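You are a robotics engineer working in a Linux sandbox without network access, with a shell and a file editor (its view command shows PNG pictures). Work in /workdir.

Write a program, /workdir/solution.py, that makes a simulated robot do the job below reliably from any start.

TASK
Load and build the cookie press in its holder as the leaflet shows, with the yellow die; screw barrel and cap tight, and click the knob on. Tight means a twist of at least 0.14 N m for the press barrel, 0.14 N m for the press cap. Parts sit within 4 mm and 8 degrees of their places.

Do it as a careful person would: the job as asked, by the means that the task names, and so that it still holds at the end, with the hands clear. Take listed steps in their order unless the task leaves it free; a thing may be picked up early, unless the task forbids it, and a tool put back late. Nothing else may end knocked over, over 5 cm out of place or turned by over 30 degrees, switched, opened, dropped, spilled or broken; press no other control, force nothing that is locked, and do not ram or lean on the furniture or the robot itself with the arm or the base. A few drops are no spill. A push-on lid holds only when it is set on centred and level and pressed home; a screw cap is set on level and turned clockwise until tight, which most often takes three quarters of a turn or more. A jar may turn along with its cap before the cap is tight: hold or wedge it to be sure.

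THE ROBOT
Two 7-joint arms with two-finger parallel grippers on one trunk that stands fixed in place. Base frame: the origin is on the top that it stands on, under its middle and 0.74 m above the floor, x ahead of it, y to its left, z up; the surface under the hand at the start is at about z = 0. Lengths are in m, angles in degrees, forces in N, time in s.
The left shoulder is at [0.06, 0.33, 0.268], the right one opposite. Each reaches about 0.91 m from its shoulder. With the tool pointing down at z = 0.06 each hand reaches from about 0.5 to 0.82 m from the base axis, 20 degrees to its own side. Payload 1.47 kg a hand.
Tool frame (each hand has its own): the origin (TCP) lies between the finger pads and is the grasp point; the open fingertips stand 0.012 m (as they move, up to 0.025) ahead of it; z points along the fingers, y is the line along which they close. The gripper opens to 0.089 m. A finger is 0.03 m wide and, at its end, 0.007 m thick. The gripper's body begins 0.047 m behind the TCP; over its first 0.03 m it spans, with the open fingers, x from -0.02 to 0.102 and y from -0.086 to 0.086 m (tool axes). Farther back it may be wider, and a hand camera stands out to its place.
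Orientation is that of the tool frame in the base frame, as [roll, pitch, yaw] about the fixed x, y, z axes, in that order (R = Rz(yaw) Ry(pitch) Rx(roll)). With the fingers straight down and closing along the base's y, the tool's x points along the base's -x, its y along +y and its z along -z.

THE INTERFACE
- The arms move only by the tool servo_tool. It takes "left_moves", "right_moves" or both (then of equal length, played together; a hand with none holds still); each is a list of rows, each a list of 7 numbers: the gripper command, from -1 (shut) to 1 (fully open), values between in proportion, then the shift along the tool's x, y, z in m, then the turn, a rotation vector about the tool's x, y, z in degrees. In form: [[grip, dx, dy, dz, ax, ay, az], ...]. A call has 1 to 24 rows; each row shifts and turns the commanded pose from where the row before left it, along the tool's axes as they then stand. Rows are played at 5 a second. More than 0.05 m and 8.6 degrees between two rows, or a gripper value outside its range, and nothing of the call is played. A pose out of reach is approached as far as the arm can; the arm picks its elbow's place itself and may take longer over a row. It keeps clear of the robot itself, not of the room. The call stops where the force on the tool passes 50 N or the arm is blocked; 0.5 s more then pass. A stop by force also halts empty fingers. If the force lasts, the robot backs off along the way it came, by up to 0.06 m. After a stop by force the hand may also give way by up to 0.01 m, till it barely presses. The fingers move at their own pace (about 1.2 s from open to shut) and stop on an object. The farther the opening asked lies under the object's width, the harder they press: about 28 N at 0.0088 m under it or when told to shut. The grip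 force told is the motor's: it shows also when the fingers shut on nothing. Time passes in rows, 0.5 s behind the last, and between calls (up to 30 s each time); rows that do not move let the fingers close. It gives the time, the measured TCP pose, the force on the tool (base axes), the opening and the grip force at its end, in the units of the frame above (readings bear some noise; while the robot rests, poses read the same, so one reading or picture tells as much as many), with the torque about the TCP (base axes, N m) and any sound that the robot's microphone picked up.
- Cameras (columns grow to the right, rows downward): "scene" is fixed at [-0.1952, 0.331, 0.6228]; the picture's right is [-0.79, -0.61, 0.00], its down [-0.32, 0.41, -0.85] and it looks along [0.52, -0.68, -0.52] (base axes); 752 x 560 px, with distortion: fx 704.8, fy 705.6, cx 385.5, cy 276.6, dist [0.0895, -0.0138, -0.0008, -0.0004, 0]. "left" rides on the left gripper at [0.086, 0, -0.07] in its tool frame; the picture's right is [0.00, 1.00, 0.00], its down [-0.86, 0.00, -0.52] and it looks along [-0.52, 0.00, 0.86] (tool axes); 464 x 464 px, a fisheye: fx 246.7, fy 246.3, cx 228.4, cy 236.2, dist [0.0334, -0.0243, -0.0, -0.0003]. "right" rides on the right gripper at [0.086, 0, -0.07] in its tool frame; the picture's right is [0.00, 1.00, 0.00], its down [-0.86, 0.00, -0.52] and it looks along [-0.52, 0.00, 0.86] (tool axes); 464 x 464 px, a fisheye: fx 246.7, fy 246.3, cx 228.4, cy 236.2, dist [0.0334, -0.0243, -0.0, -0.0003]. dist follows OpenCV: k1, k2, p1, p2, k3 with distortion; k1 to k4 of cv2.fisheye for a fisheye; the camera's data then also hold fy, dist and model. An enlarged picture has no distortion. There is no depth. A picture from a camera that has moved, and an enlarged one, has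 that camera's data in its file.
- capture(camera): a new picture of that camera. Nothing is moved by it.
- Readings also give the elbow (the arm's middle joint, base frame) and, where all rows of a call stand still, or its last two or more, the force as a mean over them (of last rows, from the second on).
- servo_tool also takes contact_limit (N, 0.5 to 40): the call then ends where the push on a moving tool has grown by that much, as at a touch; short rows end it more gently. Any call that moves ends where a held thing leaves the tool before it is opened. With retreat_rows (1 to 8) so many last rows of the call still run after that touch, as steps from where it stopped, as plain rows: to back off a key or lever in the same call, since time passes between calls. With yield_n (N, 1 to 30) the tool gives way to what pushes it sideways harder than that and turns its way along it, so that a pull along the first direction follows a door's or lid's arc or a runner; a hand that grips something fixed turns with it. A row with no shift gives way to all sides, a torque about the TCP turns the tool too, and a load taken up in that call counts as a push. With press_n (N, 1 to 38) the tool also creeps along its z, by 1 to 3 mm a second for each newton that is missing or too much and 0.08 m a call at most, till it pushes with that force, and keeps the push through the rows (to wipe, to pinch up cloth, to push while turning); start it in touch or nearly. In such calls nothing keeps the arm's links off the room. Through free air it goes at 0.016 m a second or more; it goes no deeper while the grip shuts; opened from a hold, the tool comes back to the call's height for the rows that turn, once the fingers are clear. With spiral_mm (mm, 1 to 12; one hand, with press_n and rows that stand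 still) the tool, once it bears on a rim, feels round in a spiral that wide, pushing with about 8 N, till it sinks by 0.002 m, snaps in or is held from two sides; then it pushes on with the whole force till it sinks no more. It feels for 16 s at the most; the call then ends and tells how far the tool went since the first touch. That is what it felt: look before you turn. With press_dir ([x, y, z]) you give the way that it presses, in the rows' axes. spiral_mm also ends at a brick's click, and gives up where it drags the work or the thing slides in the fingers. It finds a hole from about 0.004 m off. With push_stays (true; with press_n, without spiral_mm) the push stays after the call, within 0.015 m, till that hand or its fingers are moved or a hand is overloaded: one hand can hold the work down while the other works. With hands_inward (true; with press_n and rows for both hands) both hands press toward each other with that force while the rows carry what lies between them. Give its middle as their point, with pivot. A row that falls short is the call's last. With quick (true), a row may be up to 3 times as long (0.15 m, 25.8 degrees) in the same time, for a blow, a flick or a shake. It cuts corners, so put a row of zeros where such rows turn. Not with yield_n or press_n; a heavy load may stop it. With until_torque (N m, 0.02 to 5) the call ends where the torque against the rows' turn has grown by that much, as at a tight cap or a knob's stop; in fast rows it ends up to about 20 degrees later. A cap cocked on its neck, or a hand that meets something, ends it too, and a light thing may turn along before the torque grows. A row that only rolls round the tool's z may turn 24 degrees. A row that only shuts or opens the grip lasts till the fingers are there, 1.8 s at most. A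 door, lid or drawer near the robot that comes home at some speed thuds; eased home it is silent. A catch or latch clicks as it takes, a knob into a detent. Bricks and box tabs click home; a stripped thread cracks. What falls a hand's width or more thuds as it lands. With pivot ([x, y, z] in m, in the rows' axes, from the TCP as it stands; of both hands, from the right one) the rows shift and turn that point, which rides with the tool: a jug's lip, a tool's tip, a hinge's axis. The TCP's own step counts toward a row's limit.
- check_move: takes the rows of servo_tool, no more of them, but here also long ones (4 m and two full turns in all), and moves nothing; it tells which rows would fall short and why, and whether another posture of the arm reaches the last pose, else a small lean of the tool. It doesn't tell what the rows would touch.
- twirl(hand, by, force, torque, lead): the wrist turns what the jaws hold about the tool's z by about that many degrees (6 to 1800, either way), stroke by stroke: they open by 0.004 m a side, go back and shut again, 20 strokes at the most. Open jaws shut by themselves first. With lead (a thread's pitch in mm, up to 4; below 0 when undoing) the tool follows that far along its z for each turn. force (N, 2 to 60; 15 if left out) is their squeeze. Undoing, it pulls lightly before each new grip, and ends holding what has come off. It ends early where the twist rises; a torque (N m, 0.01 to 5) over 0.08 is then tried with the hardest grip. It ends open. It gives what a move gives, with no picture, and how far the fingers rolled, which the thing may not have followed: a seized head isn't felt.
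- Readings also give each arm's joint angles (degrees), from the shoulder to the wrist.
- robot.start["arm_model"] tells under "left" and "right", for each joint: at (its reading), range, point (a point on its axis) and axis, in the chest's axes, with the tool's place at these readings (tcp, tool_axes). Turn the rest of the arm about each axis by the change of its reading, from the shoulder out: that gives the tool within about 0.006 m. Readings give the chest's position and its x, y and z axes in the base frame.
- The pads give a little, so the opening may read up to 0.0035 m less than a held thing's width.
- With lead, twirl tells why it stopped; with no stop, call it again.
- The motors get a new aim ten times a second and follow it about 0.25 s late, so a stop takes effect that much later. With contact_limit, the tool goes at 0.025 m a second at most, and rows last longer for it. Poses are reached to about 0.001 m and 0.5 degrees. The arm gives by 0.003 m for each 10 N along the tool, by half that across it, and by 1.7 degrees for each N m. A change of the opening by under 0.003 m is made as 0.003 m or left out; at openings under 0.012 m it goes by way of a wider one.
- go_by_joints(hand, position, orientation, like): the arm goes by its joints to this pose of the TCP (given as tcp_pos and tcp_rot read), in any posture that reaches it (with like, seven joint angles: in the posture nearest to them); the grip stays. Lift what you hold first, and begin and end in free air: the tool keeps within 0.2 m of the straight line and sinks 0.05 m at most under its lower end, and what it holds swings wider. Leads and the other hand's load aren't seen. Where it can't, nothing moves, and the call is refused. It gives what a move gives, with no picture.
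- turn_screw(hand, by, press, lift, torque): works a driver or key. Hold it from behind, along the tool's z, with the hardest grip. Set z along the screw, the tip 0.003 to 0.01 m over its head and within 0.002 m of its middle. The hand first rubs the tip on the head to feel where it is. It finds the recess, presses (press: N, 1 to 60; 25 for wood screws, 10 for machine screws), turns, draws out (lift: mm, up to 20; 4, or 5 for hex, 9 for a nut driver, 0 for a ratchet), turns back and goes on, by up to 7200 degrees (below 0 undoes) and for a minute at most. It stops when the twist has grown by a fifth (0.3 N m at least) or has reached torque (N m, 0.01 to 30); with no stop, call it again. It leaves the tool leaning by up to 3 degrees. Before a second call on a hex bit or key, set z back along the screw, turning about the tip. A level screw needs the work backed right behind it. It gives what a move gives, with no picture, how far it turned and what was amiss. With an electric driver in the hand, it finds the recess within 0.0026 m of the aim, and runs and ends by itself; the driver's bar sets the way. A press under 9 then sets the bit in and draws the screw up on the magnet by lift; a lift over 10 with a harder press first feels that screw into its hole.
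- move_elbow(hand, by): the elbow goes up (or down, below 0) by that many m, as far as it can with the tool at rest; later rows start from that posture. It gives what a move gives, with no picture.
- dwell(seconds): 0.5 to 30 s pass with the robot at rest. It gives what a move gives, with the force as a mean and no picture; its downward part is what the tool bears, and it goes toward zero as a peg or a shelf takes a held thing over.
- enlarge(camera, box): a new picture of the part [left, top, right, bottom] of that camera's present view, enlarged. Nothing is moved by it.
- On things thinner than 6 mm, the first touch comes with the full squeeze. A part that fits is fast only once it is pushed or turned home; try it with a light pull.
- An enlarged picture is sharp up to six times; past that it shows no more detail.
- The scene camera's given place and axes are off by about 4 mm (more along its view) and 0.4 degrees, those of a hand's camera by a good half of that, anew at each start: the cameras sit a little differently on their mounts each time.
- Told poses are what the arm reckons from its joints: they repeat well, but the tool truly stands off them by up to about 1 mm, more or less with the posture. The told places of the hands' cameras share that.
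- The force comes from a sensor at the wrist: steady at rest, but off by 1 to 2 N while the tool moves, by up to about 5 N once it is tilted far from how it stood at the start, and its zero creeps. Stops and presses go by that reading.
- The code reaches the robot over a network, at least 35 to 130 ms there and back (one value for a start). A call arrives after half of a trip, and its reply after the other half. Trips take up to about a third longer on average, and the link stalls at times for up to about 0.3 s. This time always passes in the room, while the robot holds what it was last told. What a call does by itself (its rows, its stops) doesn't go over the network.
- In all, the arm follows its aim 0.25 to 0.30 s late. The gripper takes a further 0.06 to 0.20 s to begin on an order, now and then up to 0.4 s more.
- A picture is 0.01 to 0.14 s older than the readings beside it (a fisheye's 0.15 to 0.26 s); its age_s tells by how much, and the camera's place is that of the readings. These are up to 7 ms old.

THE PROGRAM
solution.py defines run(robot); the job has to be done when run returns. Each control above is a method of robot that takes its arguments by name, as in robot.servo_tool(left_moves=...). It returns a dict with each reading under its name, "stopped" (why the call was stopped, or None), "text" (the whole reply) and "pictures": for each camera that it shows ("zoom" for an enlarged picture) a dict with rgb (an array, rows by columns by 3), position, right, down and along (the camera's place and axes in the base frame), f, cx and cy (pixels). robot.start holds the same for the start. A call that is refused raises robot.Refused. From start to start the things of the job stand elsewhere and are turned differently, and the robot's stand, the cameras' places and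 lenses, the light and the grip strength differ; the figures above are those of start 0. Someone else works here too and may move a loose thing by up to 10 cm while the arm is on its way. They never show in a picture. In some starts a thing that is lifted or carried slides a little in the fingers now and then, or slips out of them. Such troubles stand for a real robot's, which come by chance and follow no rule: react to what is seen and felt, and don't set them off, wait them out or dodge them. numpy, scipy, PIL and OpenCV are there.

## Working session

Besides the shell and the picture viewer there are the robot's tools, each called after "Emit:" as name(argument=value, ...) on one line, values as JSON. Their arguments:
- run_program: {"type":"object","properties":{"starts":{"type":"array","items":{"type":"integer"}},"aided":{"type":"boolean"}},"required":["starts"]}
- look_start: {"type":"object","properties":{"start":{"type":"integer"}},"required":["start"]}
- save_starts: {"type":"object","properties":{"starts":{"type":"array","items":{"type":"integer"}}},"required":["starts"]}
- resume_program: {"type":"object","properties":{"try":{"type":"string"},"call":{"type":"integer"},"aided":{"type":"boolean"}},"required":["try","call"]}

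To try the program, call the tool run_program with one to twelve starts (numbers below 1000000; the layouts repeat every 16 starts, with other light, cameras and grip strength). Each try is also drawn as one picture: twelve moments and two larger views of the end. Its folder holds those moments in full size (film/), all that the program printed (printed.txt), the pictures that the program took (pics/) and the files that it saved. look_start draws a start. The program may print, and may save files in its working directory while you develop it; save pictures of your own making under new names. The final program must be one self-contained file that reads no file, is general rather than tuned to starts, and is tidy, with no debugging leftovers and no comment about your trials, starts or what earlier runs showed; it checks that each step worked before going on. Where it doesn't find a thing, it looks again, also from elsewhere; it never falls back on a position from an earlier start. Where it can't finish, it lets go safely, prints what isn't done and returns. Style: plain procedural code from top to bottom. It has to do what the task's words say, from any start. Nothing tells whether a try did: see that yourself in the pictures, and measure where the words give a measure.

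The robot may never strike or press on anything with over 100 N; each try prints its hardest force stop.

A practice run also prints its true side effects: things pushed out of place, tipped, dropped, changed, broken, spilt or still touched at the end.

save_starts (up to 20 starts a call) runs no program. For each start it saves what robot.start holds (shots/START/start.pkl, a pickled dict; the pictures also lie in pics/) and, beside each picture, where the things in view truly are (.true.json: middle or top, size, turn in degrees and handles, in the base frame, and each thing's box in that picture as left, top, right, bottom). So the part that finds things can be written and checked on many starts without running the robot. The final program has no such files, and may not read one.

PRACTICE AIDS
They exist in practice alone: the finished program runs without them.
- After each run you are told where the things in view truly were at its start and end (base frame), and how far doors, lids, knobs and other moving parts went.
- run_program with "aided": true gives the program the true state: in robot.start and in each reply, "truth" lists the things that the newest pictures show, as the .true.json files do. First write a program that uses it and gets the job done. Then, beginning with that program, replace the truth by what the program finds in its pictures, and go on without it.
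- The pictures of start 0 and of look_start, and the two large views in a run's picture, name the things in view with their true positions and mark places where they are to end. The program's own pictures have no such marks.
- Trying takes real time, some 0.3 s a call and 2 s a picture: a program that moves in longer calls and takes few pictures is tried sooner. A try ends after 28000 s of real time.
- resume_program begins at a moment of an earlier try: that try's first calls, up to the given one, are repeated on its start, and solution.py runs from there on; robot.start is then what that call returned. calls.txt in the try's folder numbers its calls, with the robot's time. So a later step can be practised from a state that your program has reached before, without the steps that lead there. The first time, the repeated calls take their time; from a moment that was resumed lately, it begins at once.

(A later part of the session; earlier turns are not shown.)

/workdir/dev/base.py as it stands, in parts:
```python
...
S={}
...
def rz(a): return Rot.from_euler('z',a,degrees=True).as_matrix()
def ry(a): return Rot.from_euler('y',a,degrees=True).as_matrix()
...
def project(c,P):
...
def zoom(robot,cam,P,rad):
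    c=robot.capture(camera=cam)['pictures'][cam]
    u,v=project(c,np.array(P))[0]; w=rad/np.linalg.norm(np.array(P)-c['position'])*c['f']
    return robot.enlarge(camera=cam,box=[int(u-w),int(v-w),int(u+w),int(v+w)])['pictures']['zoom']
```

Emit:
run_program(starts=[0])

```text
start 0: the program crashed; ended at 21 s after 46 calls; force stops 0; side effects: none; picture: runs/003_start0/film.png
truly, at the start (base frame, m): press ring middle [0.185, -0.293, 0.011], turned -126.0 degrees; press die middle [0.368, -0.064, 0.004], turned 123.0 degrees; cocoa dough middle [0.19, -0.15, 0.014], turned -85.0 degrees; vanilla dough middle [0.412, -0.24, 0.014], turned -43.0 degrees; press piston middle [0.399, -0.316, 0.035], turned -55.0 degrees; press barrel middle [0.457, 0.0, 0.022], turned 82.0 degrees; press cap middle [0.436, -0.16, 0.008], turned 4.0 degrees; press knob middle [0.142, -0.44, 0.012], turned -118.0 degrees; press die middle [0.343, 0.01, 0.004], turned -90.0 degrees; press die middle [0.258, 0.01, 0.004], turned -90.0 degrees; leaflet middle [0.625, -0.188, 0.133], turned -90.0 degrees; round mould cup middle [0.408, 0.145, 0.015], turned -90.0 degrees; hexagon mould cup middle [0.328, 0.145, 0.015], turned -106.0 degrees; square mould cup middle [0.248, 0.153, 0.015], turned -98.0 degrees; mould button middle [0.438, 0.23, 0.008], turned -90.0 degrees; mould button middle [0.243, 0.212, 0.008], turned -90.0 degrees
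truly, at the end (base frame, m): press ring middle [0.185, -0.293, 0.011], turned -126.0 degrees; press die middle [0.368, -0.064, 0.004], turned 123.0 degrees; cocoa dough middle [0.19, -0.15, 0.014], turned -85.0 degrees; vanilla dough middle [0.412, -0.24, 0.014], turned -43.0 degrees; press piston middle [0.399, -0.316, 0.035], turned -55.0 degrees; press barrel middle [0.457, 0.0, 0.022], turned 82.0 degrees; press cap middle [0.436, -0.16, 0.008], turned 4.0 degrees; press knob middle [0.142, -0.44, 0.012], turned -118.0 degrees; hexagon mould cup middle [0.328, 0.145, 0.015], turned -106.0 degrees; mould button middle [0.438, 0.23, 0.008], turned -90.0 degrees; round mould cup middle [0.408, 0.145, 0.015], turned -90.0 degrees; mould button middle [0.243, 0.27, 0.008], turned -90.0 degrees; mould button middle [0.243, 0.212, 0.008], turned -90.0 degrees; square mould cup middle [0.248, 0.153, 0.015], turned -98.0 degrees; mould spring middle [0.243, 0.33, 0.01], turned -90.0 degrees; press die middle [0.258, 0.01, 0.004], turned -90.0 degrees
, 2 (row 1: the arm would meet the robot's body; short by 0.382 m and 56.0 degrees; another posture of the arm reaches the last pose)
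[0.081, 0.084] 90 every row is in reach
[0.113, -0.016] 0 right hand would fall short: row 1, 2 (row 1: joint 2, 7 at its end (1 is at the shoulder); short by 0.098 m and 0.0 degrees; no clear posture reaches the last pose from here; it does with the tool turned by [-11.0, 11.0, 0.0] degrees about the base axes)
[0.113, -0.016] -90 right hand would fall short: row 1, 2 (row 1: the arm would meet the robot's body; short by 0.302 m and 53.0 degrees; no clear posture reaches the last pose from here; it does with the tool turned by [0.0, 15.0, 0.0] degrees about the base axes)
[0.113, -0.016] 90 right hand would fall short: row 2 (row 2: the arm would meet the robot's body; short by 0.021 m and 0.0 degrees; no clear posture reaches the last pose from here; it does with the tool turned by [-11.0, 11.0, 0.0] degrees about the base axes)
{'stopped': None, 'text': "right hand would fall short: row 2 (row 2: the arm would meet the robot's body; short by 0.021 m and 0.0 degrees; no clear posture reaches the last pose from here; it does with the tool turned by [-11.0, 11.0, 0.0] degrees about the base axes)", 'right hand would fall short': "row 2 (row 2: the arm would meet the robot's body; short by 0.021 m and 0.0 degrees; no clear posture reaches the last pose from here; it does with the tool turned by [-11.0, 11.0, 0.0] degrees about the base axes)", 'pictures': {}}
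[0.3992, -0.3162, 0.1103] [-180.0, 0.1, 180.0]
[0.3992, -0.3162, 0.1103] [-180.0, 0.1, 180.0]
[0.3992, -0.3162, 0.1103] [-180.0, 0.1, 180.0]
Traceback (most recent call last):
  File "solution.py", line 59, in run
    zoom(robot,'right',[0.185,-0.293,0.011],0.045)
    ~~~~^^^^^^^^^^^^^^^^^^^^^^^^^^^^^^^^^^^^^^^^^^
  File "solution.py", line 41, in zoom
    return robot.enlarge(camera=cam,box=[int(u-w),int(v-w),int(u+w),int(v+w)])['pictures']['zoom']
           ~~~~~~~~~~~~~^^^^^^^^^^^^^^^^^^^^^^^^^^^^^^^^^^^^^^^^^^^^^^^^^^^^^^
Refused: -9 is not a number from 0 to 464
```

```bash
cd /workdir; head -21 runs/003_start0/printed.txt; cat > dev/mont.py <<'EOF'
import sys,cv2,numpy as np
out,nc,sz=sys.argv[1],int(sys.argv[2]),int(sys.argv[3])
ims=[]
for f in sys.argv[4:]:
    im=cv2.imread(f); s=sz/max(im.shape[:2])
    im=cv2.resize(im,None,fx=s,fy=s,interpolation=cv2.INTER_AREA if s<1 else cv2.INTER_CUBIC)
    cv2.putText(im,f.split('/')[-1].split('.')[0],(3,14),0,0.5,(255,0,255),1)
    ims.append(im)
h=max(i.shape[0] for i in ims); w=max(i.shape[1] for i in ims)
ims=[cv2.copyMakeBorder(i,0,h-i.shape[0],0,w-i.shape[1],0) for i in ims]
while len(ims)%nc: ims.append(ims[0]*0)
cv2.imwrite(out,np.vstack([np.hstack(ims[i:i+nc]) for i in range(0,len(ims),nc)]))
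EOF
python3 dev/mont.py v/a.png 3 464 runs/003_start0/pics/*zoom.png
```

```text
[0.142, -0.44] 0 right hand would fall short: row 2 (row 2: joint 2, 4, 7 at its end (1 is at the shoulder); short by 0.088 m and 0.0 degrees; no clear posture reaches the last pose from here; it does with the tool turned by [-11.0, 11.0, 0.0] degrees about the base axes)
[0.142, -0.44] -90 right hand would fall short: row 1, 2 (row 1: the arm would meet the robot's body; short by 0.098 m and 33.0 degrees; no clear posture reaches the last pose from here; it does with the tool turned by [11.0, 11.0, 0.0] degrees about the base axes)
[0.142, -0.44] 90 right hand would fall short: row 2 (row 2: joint 2, 4 at its end (1 is at the shoulder); short by 0.088 m and 0.0 degrees; another posture of the arm reaches the last pose)
[0.134, -0.428] 0 right hand would fall short: row 2 (row 2: the arm would meet the robot's body; short by 0.131 m and 0.0 degrees; no clear posture reaches the last pose from here; it does with the tool turned by [0.0, 30.0, 0.0] degrees about the base axes)
[0.134, -0.428] -90 right hand would fall short: row 1, 2 (row 1: the arm would meet the robot's body; short by 0.116 m and 38.0 degrees; no clear posture reaches the last pose from here; it does with the tool turned by [11.0, 11.0, 0.0] degrees about the base axes)
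[0.134, -0.428] 90 right hand would fall short: row 2 (row 2: joint 2, 4 at its end (1 is at the shoulder); short by 0.102 m and 0.0 degrees; no clear posture reaches the last pose from here; it does with the tool turned by [0.0, 15.0, 0.0] degrees about the base axes)
[0.142, -0.259] 0 right hand would fall short: row 1, 2 (row 1: the arm would meet the robot's body; short by 0.15 m and 0.0 degrees; no clear posture reaches the last pose from here)
[0.142, -0.259] -90 right hand would fall short: row 1, 2 (row 1: the arm would meet the robot's body; short by 0.176 m and 49.0 degrees; no clear posture reaches the last pose from here)
[0.142, -0.259] 90 right hand would fall short: row 1, 2 (row 1: the arm would meet the robot's body; short by 0.067 m and 18.0 degrees; no clear posture reaches the last pose from here)
[0.185, -0.293] 0 right hand would fall short: row 1, 2 (row 1: the arm would meet the robot's body; short by 0.105 m and 0.0 degrees; no clear posture reaches the last pose from here; it does with the tool turned by [-21.0, 21.0, 0.0] degrees about the base axes)
[0.185, -0.293] -90 right hand would fall short: row 1, 2 (row 1: the arm would meet the robot's body; short by 0.127 m and 41.0 degrees; no clear posture reaches the last pose from here)
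[0.185, -0.293] 90 right hand would fall short: row 1, 2 (row 1: the arm would meet the robot's body; short by 0.025 m and 8.0 degrees; no clear posture reaches the last pose from here)
[0.029, -0.125] 0 right hand would fall short: row 1, 2 (row 1: the arm would meet the robot's body; short by 0.262 m and 0.0 degrees; another posture of the arm reaches the last pose)
[0.029, -0.125] -90 right hand would fall short: row 1, 2 (row 1: the arm would meet the robot's body; short by 0.288 m and 54.0 degrees; no clear posture reaches the last pose from here; it does with the tool turned by [0.0, 15.0, 0.0] degrees about the base axes)
[0.029, -0.125] 90 right hand would fall short: row 1, 2 (row 1: the arm would meet the robot's body; short by 0.246 m and 47.0 degrees; another posture of the arm reaches the last pose)
[0.081, 0.084] 0 right hand would fall short: row 1, 2 (row 1: the arm would meet the robot's body; short by 0.202 m and 0.0 degrees; another posture of the arm reaches the last pose)
[0.081, 0.084] -90 right hand would fall short: row 1, 2 (row 1: the arm would meet the robot's body; short by 0.382 m and 56.0 degrees; another posture of the arm reaches the last pose)
[0.081, 0.084] 90 every row is in reach
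[0.113, -0.016] 0 right hand would fall short: row 1, 2 (row 1: joint 2, 7 at its end (1 is at the shoulder); short by 0.098 m and 0.0 degrees; no clear posture reaches the last pose from here; it does with the tool turned by [-11.0, 11.0, 0.0] degrees about the base axes)
[0.113, -0.016] -90 right hand would fall short: row 1, 2 (row 1: the arm would meet the robot's body; short by 0.302 m and 53.0 degrees; no clear posture reaches the last pose from here; it does with the tool turned by [0.0, 15.0, 0.0] degrees about the base axes)
[0.113, -0.016] 90 right hand would fall short: row 2 (row 2: the arm would meet the robot's body; short by 0.021 m and 0.0 degrees; no clear posture reaches the last pose from here; it does with the tool turned by [-11.0, 11.0, 0.0] degrees about the base axes)
```

View /workdir/v/a.png

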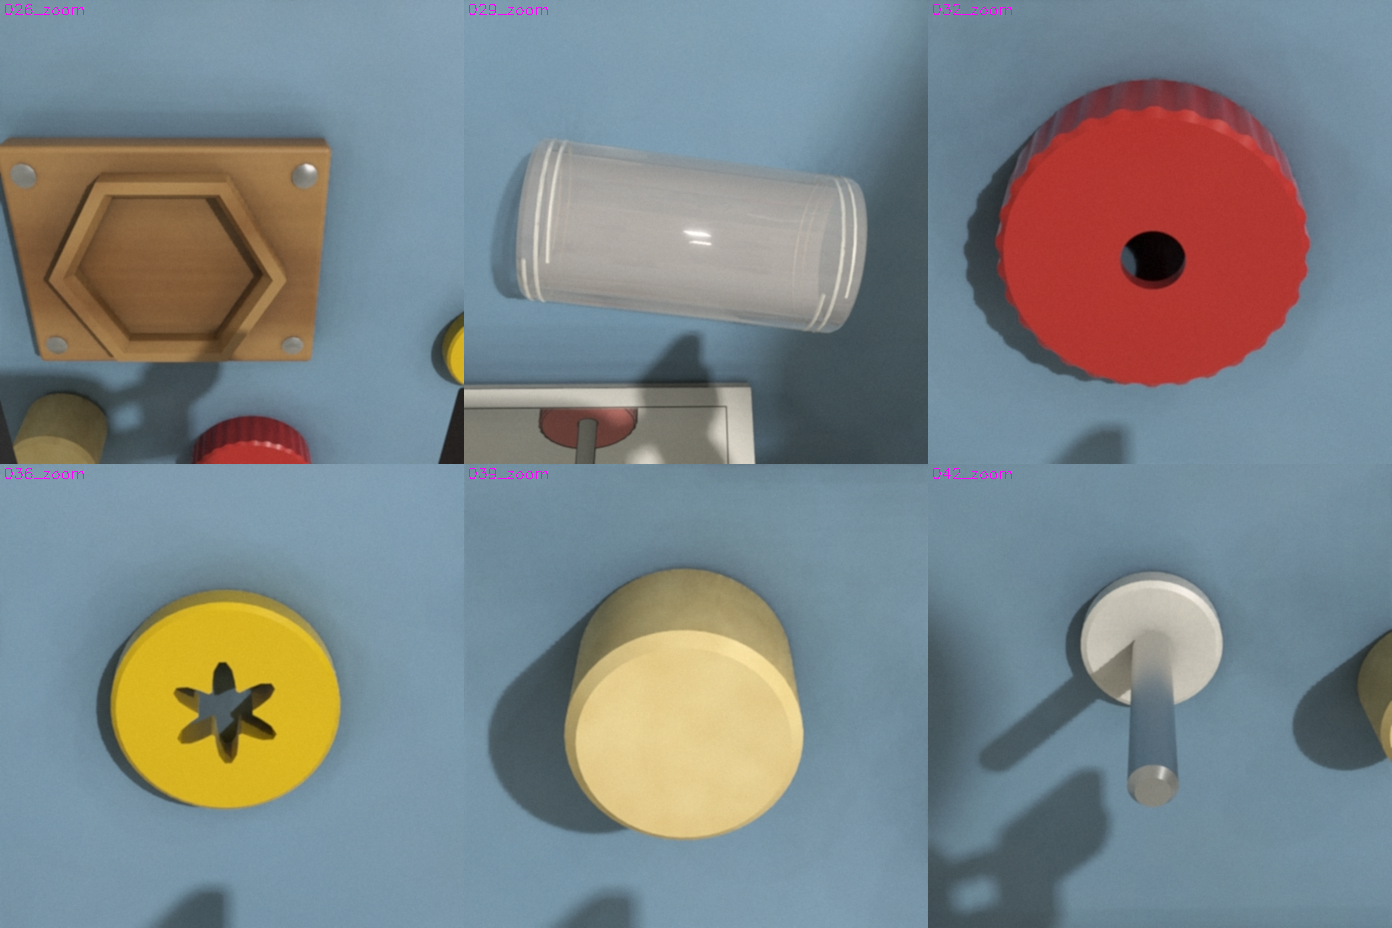

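```bash
cd /workdir; cat > dev/kin.py <<'EOF'
def turns(axis, angle):
    return Rot.from_rotvec(np.radians(angle)[:, None] * axis).as_matrix()

def chain(hand, q):
    m = S['model'][hand]
    q = np.atleast_2d(q)
    R = np.tile(np.eye(3), (len(q), 1, 1)); t = np.tile(S['chest'], (len(q), 1))
    points, axes = [], []
    for i in range(7):
        p, a = np.array(m['point'][i]), np.array(m['axis'][i]); a = a / np.linalg.norm(a)
        points.append(R @ p + t); axes.append(R @ a)
        R = R @ turns(a, q[:, i] - m['at'][i]); t = points[-1] - R @ p
    return np.stack(points, 1), np.stack(axes, 1), R @ np.array(m['tcp']) + t, R @ Rot.from_matrix(np.array(m['tool_axes']).T).as_matrix()

def solve_arm(hand, p, R, q, rounds=25):
    q = np.array(q, float); free=[0,1,3,4,5,6]
    for _ in range(rounds):
        points, axes, tcp, tool = chain(hand, q)
        e = np.c_[p - tcp, 0.3 * Rot.from_matrix(R @ tool.transpose(0, 2, 1)).as_rotvec()]
        J = np.concatenate([np.cross(axes, tcp[:, None] - points), 0.3 * axes], 2)[:, free]
        step = np.linalg.solve(J @ J.transpose(0, 2, 1) + 1e-5 * np.eye(6), J @ e[..., None])[..., 0]
        q[:, free] += np.degrees(step / np.maximum(1, np.abs(step).max(1, keepdims=True) / 0.4))
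    q=(q+180)%360-180
    q[:,3]=(q[:,3]+90)%360-90
    return q, np.linalg.norm(e, axis=1)

def seed(hand,p):
    m=S['model'][hand]; b=np.array(m['point'][0])
    az=np.degrees(np.arctan2(p[:,1]-b[1],p[:,0]-b[0]))*np.sign(m['axis'][0][2])
    q=np.tile([0,0,0,135.,0,45,0],(len(p),1)); q[:,0]=az
    return q
EOF
cat > dev/t.py <<'EOF'
exec(open('dev/base.py').read()); exec(open('dev/kin.py').read())
np.set_printoptions(precision=4,suppress=True,linewidth=150)
s=pickle.load(open('shots/0/start.pkl','rb'))
S['model']=s['arm_model']; S['chest']=np.array(s['chest position'])
for h in ('left','right'):
    P,A,t,R=chain(h,[0,0,0,180,0,0,0]); print(P[0],A[0],t,R[0],sep='\n')
print(chain('left',[31.7, -36.5, -12.3, 136.6, -7.3, 79.2, -156.9])[2], chain('right',[-46.0, -62.4, 53.9, 142.1, 50.0, 73.2, 163.3])[2])
for r,tau in ((0.11,30),(0.11,20),(0.13,20),(0.15,15),(0.2,0),(0.22,0),(0.3,0)):
    R=ry(tau)@np.diag([1.,-1,-1]); p=np.array([[0.06+r,-0.33,0.012]])
    print(r,tau,R[:,2],*solve_arm('right',p,R[None],seed('right',p)))
EOF
python3 dev/t.py
```

```text
[[0.0599 0.3301 0.268 ]
 [0.0599 0.3301 0.268 ]
 [0.0599 0.3301 0.561 ]
 [0.1124 0.3301 0.561 ]
 [0.1899 0.3301 0.2185]
 [0.1899 0.3301 0.2185]
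 [0.2659 0.3301 0.1215]]
[[ 0.  0. -1.]
 [-0.  1.  0.]
 [ 0.  0. -1.]
 [-0.  1. -0.]
 [-0.  0.  1.]
 [ 0.  1. -0.]
 [ 0.  0.  1.]]
[[ 0.266   0.3302 -0.0283]]
[[ 1.     -0.0001 -0.    ]
 [-0.0001 -1.     -0.    ]
 [-0.      0.     -1.    ]]
[[ 0.0599 -0.3299  0.268 ]
 [ 0.0599 -0.3299  0.268 ]
 [ 0.0599 -0.3299  0.561 ]
 [ 0.1125 -0.3299  0.561 ]
 [ 0.1899 -0.3298  0.2186]
 [ 0.1899 -0.3298  0.2186]
 [ 0.266  -0.3298  0.1216]]
[[ 0.      0.      1.    ]
 [-0.0001  1.      0.    ]
 [-0.0001 -0.      1.    ]
 [-0.      1.      0.    ]
 [ 0.      0.     -1.    ]
 [-0.0001  1.      0.0001]
 [ 0.0001  0.     -1.    ]]
[[ 0.266  -0.3298 -0.0282]]
[[ 1.      0.0001  0.0001]
 [ 0.0001 -1.      0.    ]
 [ 0.0001 -0.     -1.    ]]
[[0.3494 0.2505 0.2997]] [[ 0.3997 -0.1892  0.2499]]
0.11 30 [-0.5    0.    -0.866] [[ -0.0633 -12.4607   0.     174.455   -0.037   48.0087  -0.0249]] [0.]
0.11 20 [-0.342   0.     -0.9397] [[ -0.0762 -26.4906   0.     183.1715  -0.0343  43.3221  -0.0407]] [0.]
0.13 20 [-0.342   0.     -0.9397] [[ -0.0687 -20.5137   0.     179.2289  -0.0317  41.2878  -0.035 ]] [0.]
0.15 15 [-0.2588  0.     -0.9659] [[ -0.068  -21.2583   0.     179.7223  -0.0265  36.539   -0.0386]] [0.]
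0.2 0 [ 0.  0. -1.] [[ -0.0654 -20.9124   0.     182.9048  -0.0029  18.0106  -0.0574]] [0.]
0.22 0 [ 0.  0. -1.] [[ -0.0593 -15.7465   0.     178.9769  -0.0024  16.7726  -0.0519]] [0.]
0.3 0 [ 0.  0. -1.] [[ -0.0427  -1.0821   0.     163.55     0.0013  17.5351  -0.0394]] [0.]
```

```bash
cd /workdir; cat > dev/e2.py <<'EOF'
F=np.diag([1.,-1,-1])
def goj(robot,h,p,R,q=None):
    p=np.array(p,float)
    if q is None:
        q,e=solve_arm(h,p[None],R[None],seed(h,p[None])); q=q[0]
    try:
        r=robot.go_by_joints(hand=h,position=[float(x) for x in p],orientation=[float(x) for x in Rot.from_matrix(R).as_euler('xyz',degrees=True)],like=[float(x) for x in q])
    except robot.Refused as e:
        print('REFUSED',p,np.round(q),e); return None
    S['r']=r
    print('go',h,np.round(p,3),'want',np.round(q),'got',np.round(r[h+'_joint angles']),r['time_s'],r['stopped'],np.round(np.array(r[h+'_tcp_pos'])-p,4))
    return r
def run(robot):
    s=robot.start; S['model']=s['arm_model']; S['chest']=np.array(s['chest position'])
    goj(robot,'left',[0.33,0.25,0.3],rz(-15)@F)
    robot.capture(camera='left')
    goj(robot,'left',[0.3,0.05,0.25],rz(10)@ry(20)@F)
    robot.capture(camera='left')
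    goj(robot,'left',[0.33,0.33,0.3],rz(0)@F)
    goj(robot,'right',[0.33,-0.33,0.3],rz(0)@F)
    robot.capture(camera='right')
    goj(robot,'right',[0.2,-0.15,0.2],rz(-50)@ry(20)@F)
    robot.capture(camera='right')
    az=-45
    for rad,tau in ((0.15,15),(0.15,25),(0.13,20),(0.13,30),(0.12,30),(0.11,30),(0.11,40),(0.10,35)):
        R=rz(az)@ry(tau)@F; p=np.array([0.06,-0.33,0.026])+rz(az)@[rad,0,0]
        r=goj(robot,'right',p-0.1*R[:,2],R)
        if r: print(rad,tau,robot.check_move(right_moves=[[0.5,0,0,0.1,0,0,0]])['text'])
    robot.capture(camera='right')
    robot.capture(camera='scene')
    goj(robot,'right',[0.33,-0.33,0.3],rz(0)@F)
    H=np.array([0.32,-0.19,0.01])
    for z in (0.12,0.2):
        for yaw in (-90,-30,30,90,150):
            R=rz(yaw)@F
            goj(robot,'right',[H[0],H[1],z],R)
            zoom(robot,'right',H,0.075)
    print(S['r']['text'])
EOF
sed -i 's/box=\[int(u-w),int(v-w),int(u+w),int(v+w)\]/box=[int(np.clip(x,0,464)) for x in (u-w,v-w,u+w,v+w)]/' dev/base.py
cat dev/base.py dev/kin.py dev/e2.py > solution.py
```

```text
(no output)
```

Emit:
run_program(starts=[9])

```text
start 9: the program ran to its end; ended at 52 s after 58 calls; force stops 1, the hardest at 50 N; side effects: none; picture: runs/004_start9/film.png
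truly, at the start (base frame, m): press ring middle [0.434, 0.063, 0.011], turned -131.0 degrees; press die middle [0.411, -0.203, 0.004], turned 7.0 degrees; cocoa dough middle [0.443, -0.288, 0.014], turned 126.0 degrees; vanilla dough middle [0.242, -0.164, 0.014], turned 93.0 degrees; press piston middle [0.295, -0.368, 0.035], turned -111.0 degrees; press barrel middle [0.433, -0.04, 0.044], turned -90.0 degrees; press cap middle [0.255, -0.092, 0.008], turned -177.0 degrees; press knob middle [0.339, -0.298, 0.012], turned -153.0 degrees; leaflet middle [0.603, -0.125, 0.133], turned -94.0 degrees; press die middle [0.343, 0.01, 0.004], turned -90.0 degrees; round mould cup middle [0.408, 0.145, 0.015], turned -90.0 degrees; press die middle [0.258, 0.01, 0.004], turned -90.0 degrees; hexagon mould cup middle [0.328, 0.145, 0.015], turned -106.0 degrees; mould button middle [0.438, 0.23, 0.008], turned -90.0 degrees; square mould cup middle [0.248, 0.153, 0.015], turned -98.0 degrees; mould button middle [0.243, 0.212, 0.008], turned -90.0 degrees
truly, at the end (base frame, m): press ring middle [0.434, 0.063, 0.011], turned -131.0 degrees; press die middle [0.411, -0.203, 0.004], turned 7.0 degrees; cocoa dough middle [0.443, -0.288, 0.014], turned 126.0 degrees; vanilla dough middle [0.242, -0.164, 0.014], turned 93.0 degrees; press piston middle [0.295, -0.368, 0.035], turned -111.0 degrees; press barrel middle [0.433, -0.04, 0.044], turned -90.0 degrees; press cap middle [0.255, -0.092, 0.008], turned -177.0 degrees; press knob middle [0.339, -0.298, 0.012], turned -153.0 degrees; press die middle [0.343, 0.01, 0.004], turned -90.0 degrees; press die middle [0.258, 0.01, 0.004], turned -90.0 degrees; mould spring middle [0.243, 0.33, 0.01], turned -90.0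 degrees; leaflet middle [0.603, -0.125, 0.133], turned -94.0 degrees; mould button middle [0.243, 0.27, 0.008], turned -90.0 degrees; mould button middle [0.243, 0.212, 0.008], turned -90.0 degrees; mould button middle [0.438, 0.23, 0.008], turned -90.0 degrees; hexagon mould cup middle [0.328, 0.145, 0.015], turned -106.0 degrees
nded pose is now the measured one [0.0033 0.0033 0.0046]
0.1 35 every row is in reach
go right [ 0.33 -0.33  0.3 ] want [ -0. -42.   0. 140.  -0.  81.  -0.] got [ -0. -42.   0. 140.  -0.  81.   0.] 26.7 None [-0.0001  0.0007  0.0002]
go right [ 0.32 -0.19  0.12] want [ 28. -25.   0. 160.  -0.  45. 118.] got [ 28. -25.   0. 160.   0.  45. 118.] 29.8 None [ 0.0002 -0.0001  0.0001]
go right [ 0.32 -0.19  0.12] want [ 28. -25.   0. 160.  -0.  45.  58.] got [ 30. -25.  -1. 160.  -1.  45.  59.] 31.9 None [0.0002 0.0001 0.0001]
go right [ 0.32 -0.19  0.12] want [ 28. -25.   0. 160.  -0.  45.  -2.] got [ 29. -25.  -1. 160.  -1.  45.  -1.] 33.9 None [0.0002 0.0003 0.    ]
go right [ 0.32 -0.19  0.12] want [ 28. -25.   0. 160.  -0.  45. -62.] got [ 29. -25.  -1. 160.  -0.  44. -61.] 36.0 None [ 0.0003  0.0002 -0.0002]
go right [ 0.32 -0.19  0.12] want [  28.  -25.    0.  160.   -0.   45. -122.] got [  28.  -25.    0.  160.    0.   44. -122.] 38.1 None [ 0.0006 -0.0001 -0.0004]
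go right [ 0.32 -0.19  0.2 ] want [ 28. -34.   0. 152.  -0.  62. 118.] got [ 29. -34.  -0. 152.  -0.  62. 119.] 43.7 None [0.0003 0.0004 0.0005]
go right [ 0.32 -0.19  0.2 ] want [ 28. -34.   0. 152.  -0.  62.  58.] got [ 29. -34.  -1. 152.  -1.  62.  59.] 45.8 None [-0.0003 -0.0002 -0.0001]
go right [ 0.32 -0.19  0.2 ] want [ 28. -34.   0. 152.  -0.  62.  -2.] got [ 28. -34.   0. 152.   0.  62.  -2.] 47.9 None [0.0003 0.0002 0.    ]
go right [ 0.32 -0.19  0.2 ] want [ 28. -34.   0. 152.  -0.  62. -62.] got [ 29. -34.  -0. 152.  -0.  62. -62.] 50.0 None [ 0.      0.0002 -0.0002]
go right [ 0.32 -0.19  0.2 ] want [  28.  -34.    0.  152.   -0.   62. -122.] got [  29.  -34.   -1.  152.   -0.   62. -121.] 52.0 None [-0.0001  0.0001  0.    ]
time_s: 52.0
left_tcp_pos: [0.3304, 0.329, 0.2999]
left_tcp_rot: [179.9, 0.3, 0.0]
left_wrist_force: [-0.1, -0.4, -0.3]
left_torque: [0.06, -0.03, 0.0]
left_width: 0.0887
left_finger_force: 0.0
left_joint angles: [0.1, -41.5, 0.0, 140.2, 0.1, 81.6, 0.1]
left_elbow: [-0.0952, 0.33, 0.522]
right_tcp_pos: [0.3199, -0.1899, 0.2]
right_tcp_rot: [179.9, -0.2, 150.0]
right_wrist_force: [0.3, 0.4, 0.7]
right_torque: [-0.07, 0.03, 0.01]
right_width: 0.0887
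right_finger_force: 0.2
right_joint angles: [29.2, -33.7, -0.9, 152.0, -0.3, 61.7, -121.4]
right_elbow: [-0.0439, -0.3891, 0.5411]
chest position: [0.0, 0.0001, 0.268]
chest axes: [[1.0, 0.0, 0.0], [0.0, 1.0, 0.0], [0.0, 0.0, 1.0]]
hardest press of base, trunk or arm so far: 74 N
stops so far: 7, the hardest at 50 N
```

```bash
cd /workdir; head -22 runs/004_start9/printed.txt | cut -c1-330; python3 dev/mont.py v/a.png 3 560 $(ls runs/004_start9/pics/*{left,right,scene}.png | sort | sed -n '4,9p')
```

```text
go left [0.33 0.25 0.3 ] want [ 17. -39.   0. 139.   0.  80.   2.] got [ 16. -40.   0. 139.   0.  80.   1.] 3.4 None [ 0.0001  0.0003 -0.0004]
go left [0.3  0.05 0.25] want [ 40. -10.   0. 124.  15.  80.  45.] got [ 38. -10.   2. 124.  16.  80.  45.] 5.9 None [ 0.0005  0.0003 -0.0001]
go left [0.33 0.33 0.3 ] want [  0. -42.   0. 140.   0.  81.   0.] got [  0. -42.   0. 140.   0.  82.   0.] 8.4 None [ 0.0003 -0.001  -0.0002]
go right [ 0.33 -0.33  0.3 ] want [ -0. -42.   0. 140.  -0.  81.  -0.] got [ -1. -42.   0. 140.   0.  82.  -0.] 12.1 None [-0.0001  0.0001 -0.0001]
go right [ 0.2  -0.15  0.2 ] want [ 33. -52.   0. 163.  21.  72.  76.] got [ 29. -51.   3. 162.  23.  73.  73.] 15.3 stopped (right hand): the arm was blocked (forearm on something outside); the commanded pose is now the measured one [ 0.0035 -0.0016  0.0018]
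go right [ 0.184 -0.454  0.123] want [-45. -42.   0. 168.  -0.  68.  -0.] got [-45. -42.   0. 168.  -0.  68.  -1.] 17.6 None [-0.0004  0.0006 -0.0007]
0.15 15 every row is in reach
go right [ 0.196 -0.466  0.117] want [-45. -24.   0. 158.  -0.  71.  -0.] got [-44. -38.   1. 167.  -1.  69.  -0.] 18.8 stopped (right hand): the force on the tool passed its limit at 50 N (the readings are from after the stop); the commanded pose is now the measured one [-0.0097  0.0115  0.0048]
0.15 25 every row is in reach
go right [ 0.176 -0.446  0.12 ] want [-45. -38.   0. 167.  -0.  71.  -0.] got [-45. -38.  -0. 167.  -0.  71.   0.] 19.7 None [-0.0001 -0.0002 -0.0001]
0.13 20 every row is in reach
go right [ 0.187 -0.457  0.113] want [-45. -21.   0. 157.  -0.  73.  -0.] got [-45. -35.   0. 165.  -0.  72.   0.] 20.7 stopped (right hand): the arm was blocked; the commanded pose is now the measured one [-0.0102  0.011   0.0065]
0.13 30 every row is in reach
go right [ 0.18  -0.45   0.113] want [-45. -23.   0. 159.  -0.  74.  -0.] got [-44. -33.   1. 164.  -0.  72.   0.] 21.8 stopped (right hand): the arm was blocked (hand on something outside); the commanded pose is now the measured one [-0.0034  0.006   0.0044]
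0.12 30 every row is in reach
go right [ 0.173 -0.443  0.113] want [-45. -25.   0. 161.  -0.  74.  -0.] got [-44. -32.   1. 164.  -0.  72.   0.] 22.8 stopped (right hand): the arm was blocked (hand on something outside); the commanded pose is now the measured one [0.0032 0.     0.0033]
0.11 30 every row is in reach
go right [ 0.183 -0.453  0.103] want [-45.  -9.   0. 152.  -0.  77.  -0.] got [-44. -31.   2. 164.  -0.  73.   1.] 23.8 stopped (right hand): the arm was blocked; the commanded pose is now the measured one [-0.0072  0.0114  0.0129]
0.11 40 every row is in reach
go right [ 0.171 -0.441  0.108] want [-45. -19.   0. 158.  -0.  76.  -0.] got [-43. -29.   2. 163.  -0.  73.   0.] 24.9 stopped (right hand): the arm was blocked; the commanded pose is now the measured one [0.0033 0.0033 0.0046]
0.1 35 every row is in reach
go right [ 0.33 -0.33  0.3 ] want [ -0. -42.   0. 140.  -0.  81.  -0.] got [ -0. -42.   0. 140.  -0.  81.   0.] 26.7 None [-0.0001  0.0007  0.0002]
```

View /workdir/v/a.png

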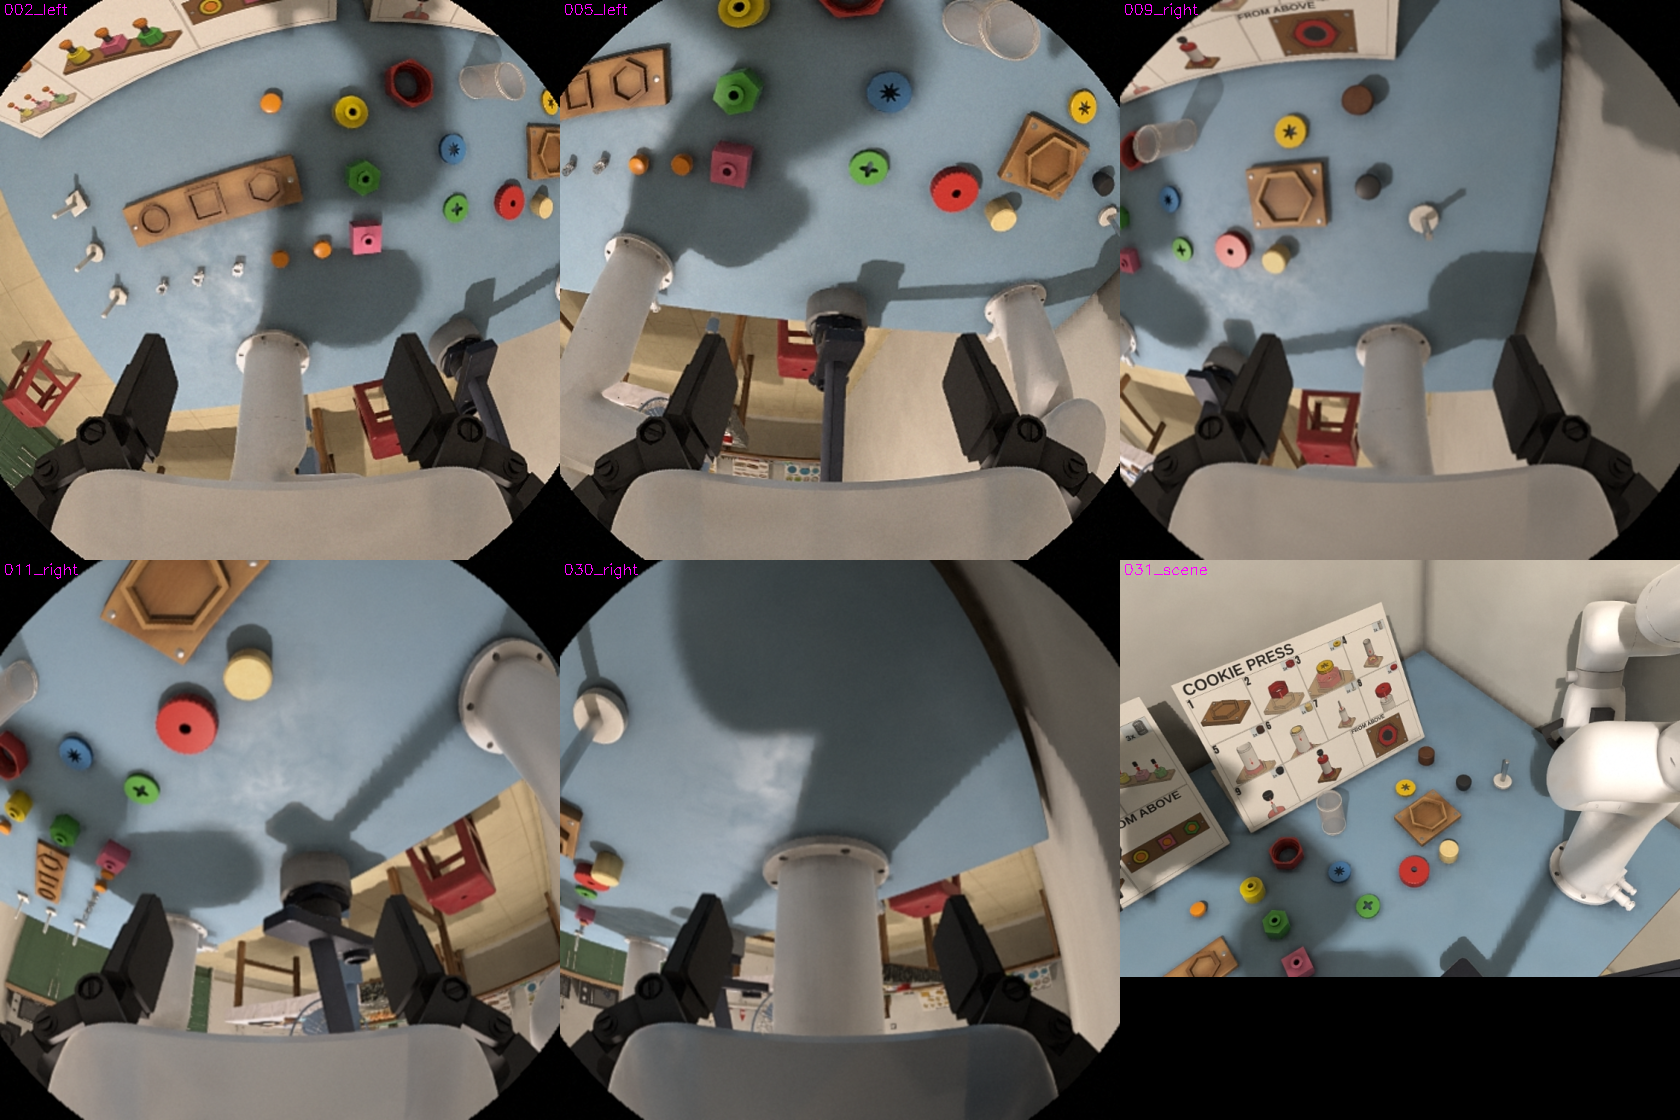

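```bash
cd /workdir; cat > dev/t.py <<'EOF'
exec(open('dev/base.py').read())
res=0.0025
xs=np.arange(0.85,-0.25,-res); ys=np.arange(0.2,-0.8,-res)
X,Y=np.meshgrid(xs,ys,indexing='ij'); P=np.c_[X.ravel(),Y.ravel(),0*X.ravel()]
ims=[]
for i in range(16):
    s=pickle.load(open(f'shots/{i}/start.pkl','rb')); c=s['pictures']['right']
    uv=project(c,P).reshape(*X.shape,2).astype(np.float32)
    im=cv2.remap(c['rgb'][:,:,::-1].copy(),uv[...,0],uv[...,1],cv2.INTER_LINEAR)
    for y in np.arange(-0.7,0.2,0.1): cv2.line(im,(int((0.2-y)/res),0),(int((0.2-y)/res),999),(0,255,255) if abs(y+0.5)<0.01 else (90,90,90),1)
    for x in np.arange(-0.2,0.85,0.1): cv2.line(im,(0,int((0.85-x)/res)),(999,int((0.85-x)/res)),(0,255,255) if abs(x-0.5)<0.01 else (90,90,90),1)
    cv2.putText(im,str(i),(5,25),0,0.9,(0,0,255),2)
    ims.append(im)
cv2.imwrite('v/a.jpg',np.vstack([np.hstack(ims[r*4:r*4+4]) for r in range(4)]))
EOF
python3 dev/t.py
```

```text
(no output)
```

View /workdir/v/a.jpg

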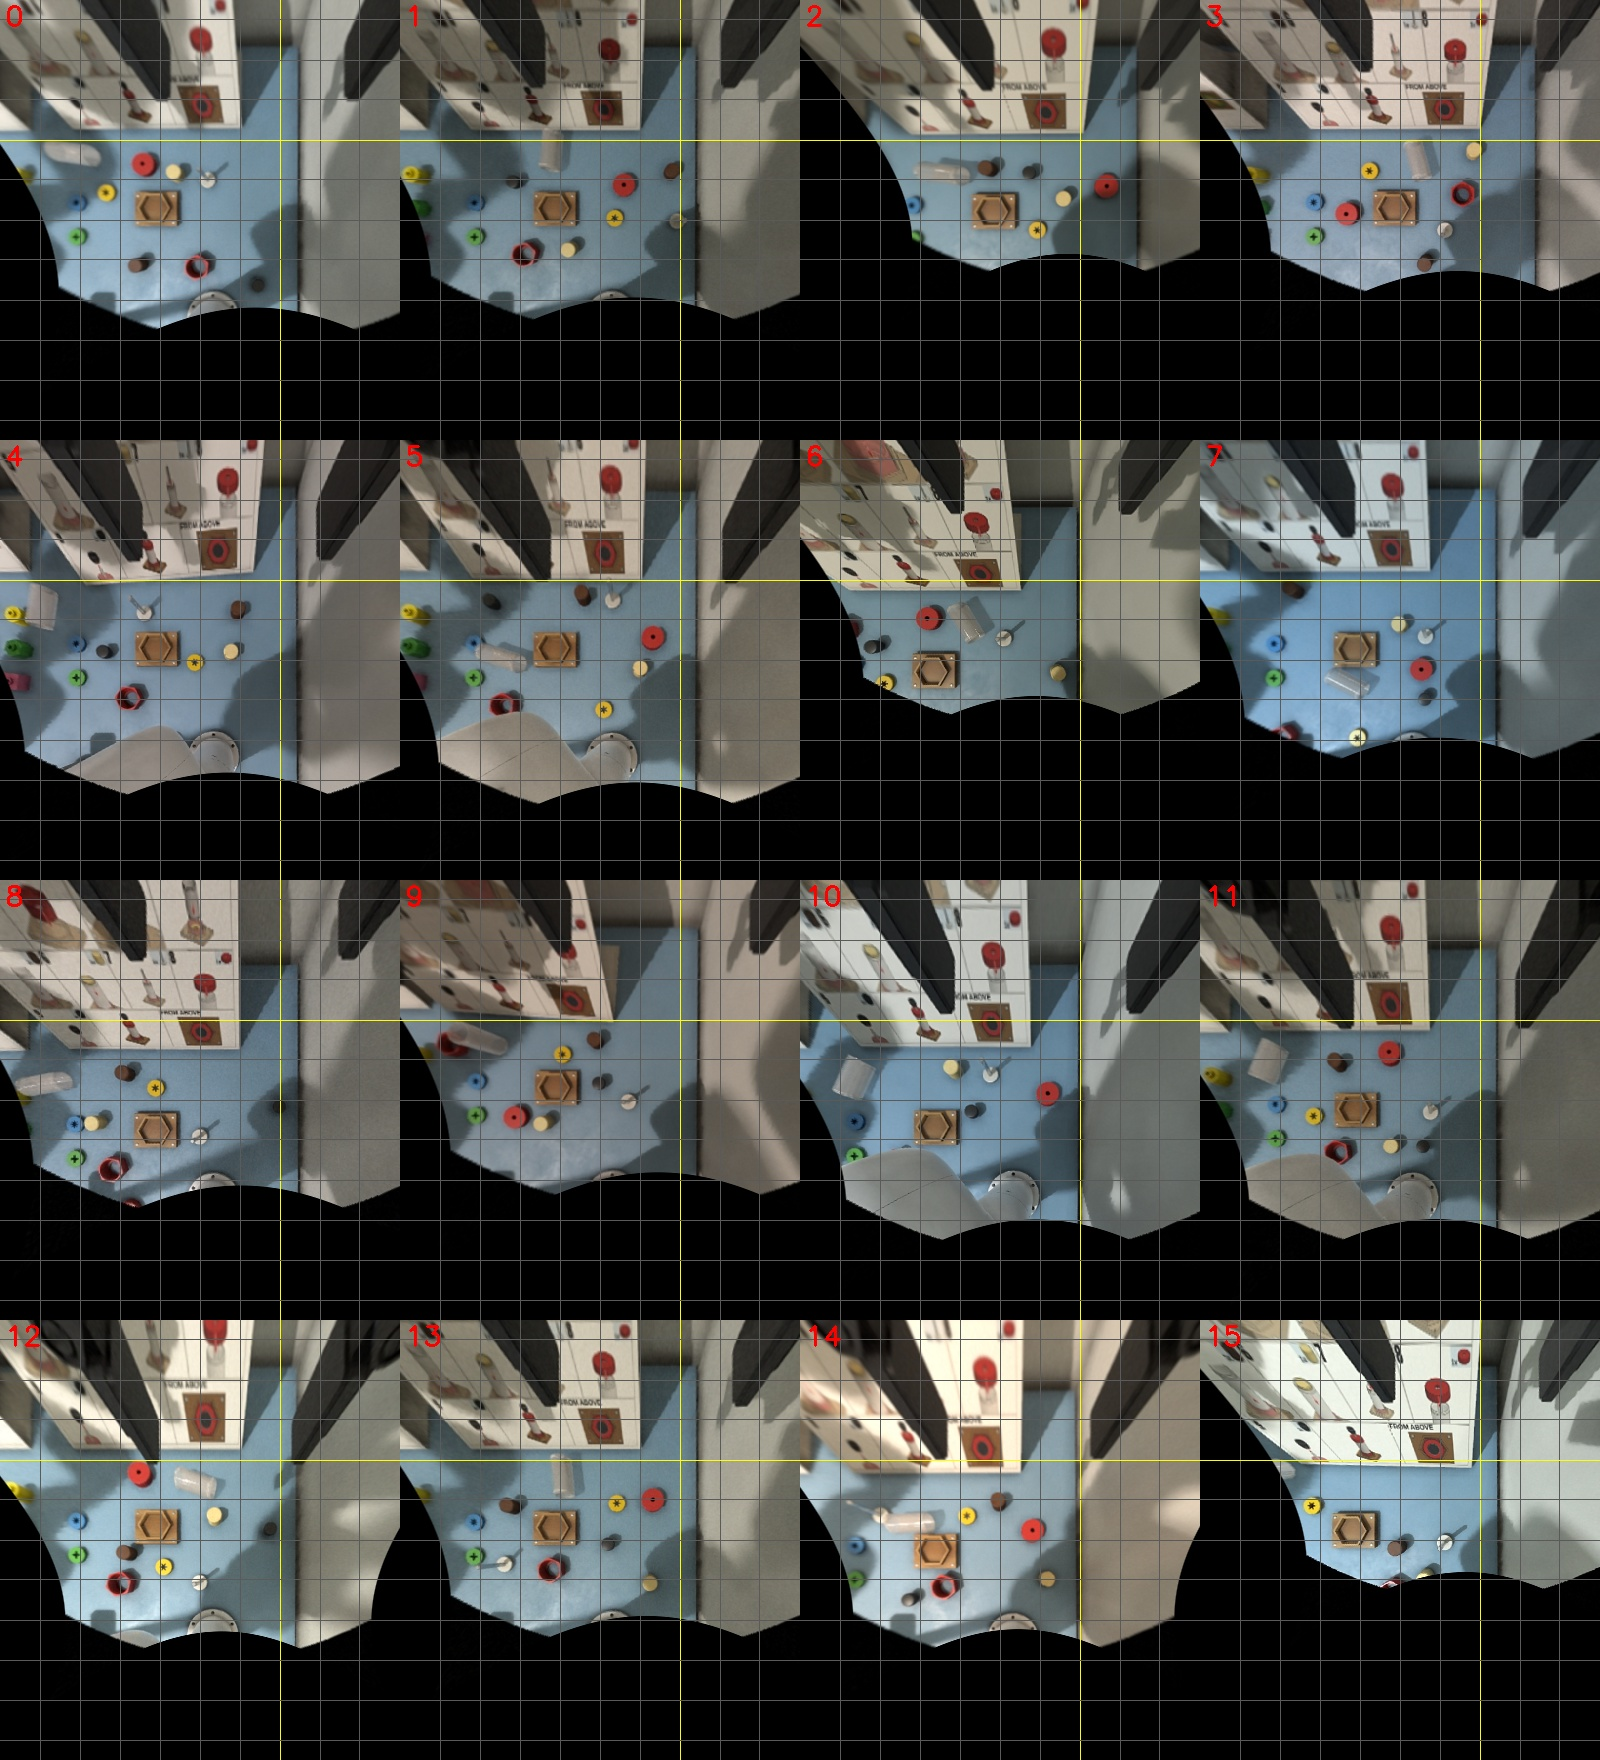

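```bash
cd /workdir; cat > dev/e3.py <<'EOF'
exec(open('/workdir/dev/e2.py').read().split('def run')[0])
def goq(robot,h,q):
    q0=np.array(S.get('r',robot.start)[h+'_joint angles']); q=np.array(q,float)
    n=int(np.abs((q-q0)*[1,1,1,1,1,1,0.3]).max()/35)+1
    for i in range(1,n+1):
        qi=q0+(q-q0)*i/n
        _,_,t,R=chain(h,qi)
        if goj(robot,h,t[0],R[0],qi) is None: return
def run(robot):
    s=robot.start; S['model']=s['arm_model']; S['chest']=np.array(s['chest position'])
    log=[]
    def snap(cams):
        for cam in cams:
            c=robot.capture(camera=cam)['pictures'][cam]
            log.append((c,S['r']['left_joint angles'],S['r']['right_joint angles'],S['r']['right_width']))
    goq(robot,'left',[0,-40,0,140,0,80,0])
    goq(robot,'right',[0,-20,0,150,0,50,0])
    def aim(p,t):
        p=np.array(p,float); a=np.array(t)-p; a/=np.linalg.norm(a)
        y=np.cross(a,[0,0,1.]); y/=np.linalg.norm(y); d=np.cross(a,y)
        x=-0.515*a-0.857*d; z=0.857*a-0.515*d
        R=np.c_[x,y,z]; return p-R@[0.086,0,-0.07],R
    p,R=aim([0.2,0.12,0.40],[0.2,-0.33,0.30])
    q,e=solve_arm('left',p[None],R[None],np.array([[50,-30,0,140,0,0,0.]])); print(q,e)
    goq(robot,'left',q[0]); snap(['left','scene'])
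    goq(robot,'right',[0,-20,0,150,0,50,90]); snap(['left'])
    goq(robot,'right',[45,-15,0,140,0,55,0]); snap(['left','scene'])
    goq(robot,'right',[45,-15,0,140,90,0,0]); snap(['left','scene'])
    goq(robot,'right',[75,-5,0,165,0,20,0]); snap(['left','scene'])
    pickle.dump(log,open('arm.pkl','wb'))
EOF
cat dev/base.py dev/kin.py dev/e3.py > solution.py
cat > dev/t.py <<'EOF'
exec(open('dev/base.py').read()); exec(open('dev/kin.py').read())
s=pickle.load(open('shots/2/start.pkl','rb'))
S['model']=s['arm_model']; S['chest']=np.array(s['chest position'])
def aim(p,t):
    p=np.array(p,float); a=np.array(t)-p; a/=np.linalg.norm(a)
    y=np.cross(a,[0,0,1.]); y/=np.linalg.norm(y); d=np.cross(a,y)
    x=-0.515*a-0.857*d; z=0.857*a-0.515*d
    R=np.c_[x,y,z]; return p-R@[0.086,0,-0.07],R
p,R=aim([0.2,0.12,0.40],[0.2,-0.33,0.30]); print(p,R)
q,e=solve_arm('left',p[None],R[None],np.array([[50,-30,0,140,0,0,0.]])); print(q,e); print(chain('left',q)[0])
for q in ([0,-20,0,150,0,50,0],[45,-15,0,140,0,55,0],[45,-15,0,140,90,0,0],[75,-5,0,165,0,20,0]): print(chain('right',q)[2])
EOF
python3 dev/t.py
```

```text
[0.2        0.02637108 0.3406231 ] [[ 0.         -1.          0.        ]
 [ 0.31682693 -0.         -0.9483115 ]
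 [ 0.9483115   0.          0.31682693]]
[[ 75.33251135 -65.39565939   0.         195.81157102  22.91831181
  -20.33507466 -19.58304141]] [0.24912718]
[[[ 0.0599      0.3298      0.2681    ]
  [ 0.0599      0.3298      0.2681    ]
  [-0.00755832  0.587588    0.39007414]
  [-0.00196356  0.56637045  0.43782028]
  [ 0.07674679  0.26550876  0.27478673]
  [ 0.07674679  0.26550876  0.27478673]
  [ 0.1445965   0.16765431  0.30654868]]]
[[ 0.39721796 -0.33027682  0.15381579]]
[[ 0.32575514 -0.06444553  0.18495954]]
[[ 0.46859904 -0.02884102  0.29014186]]
[[ 0.13574446 -0.04745915  0.02241177]]
```

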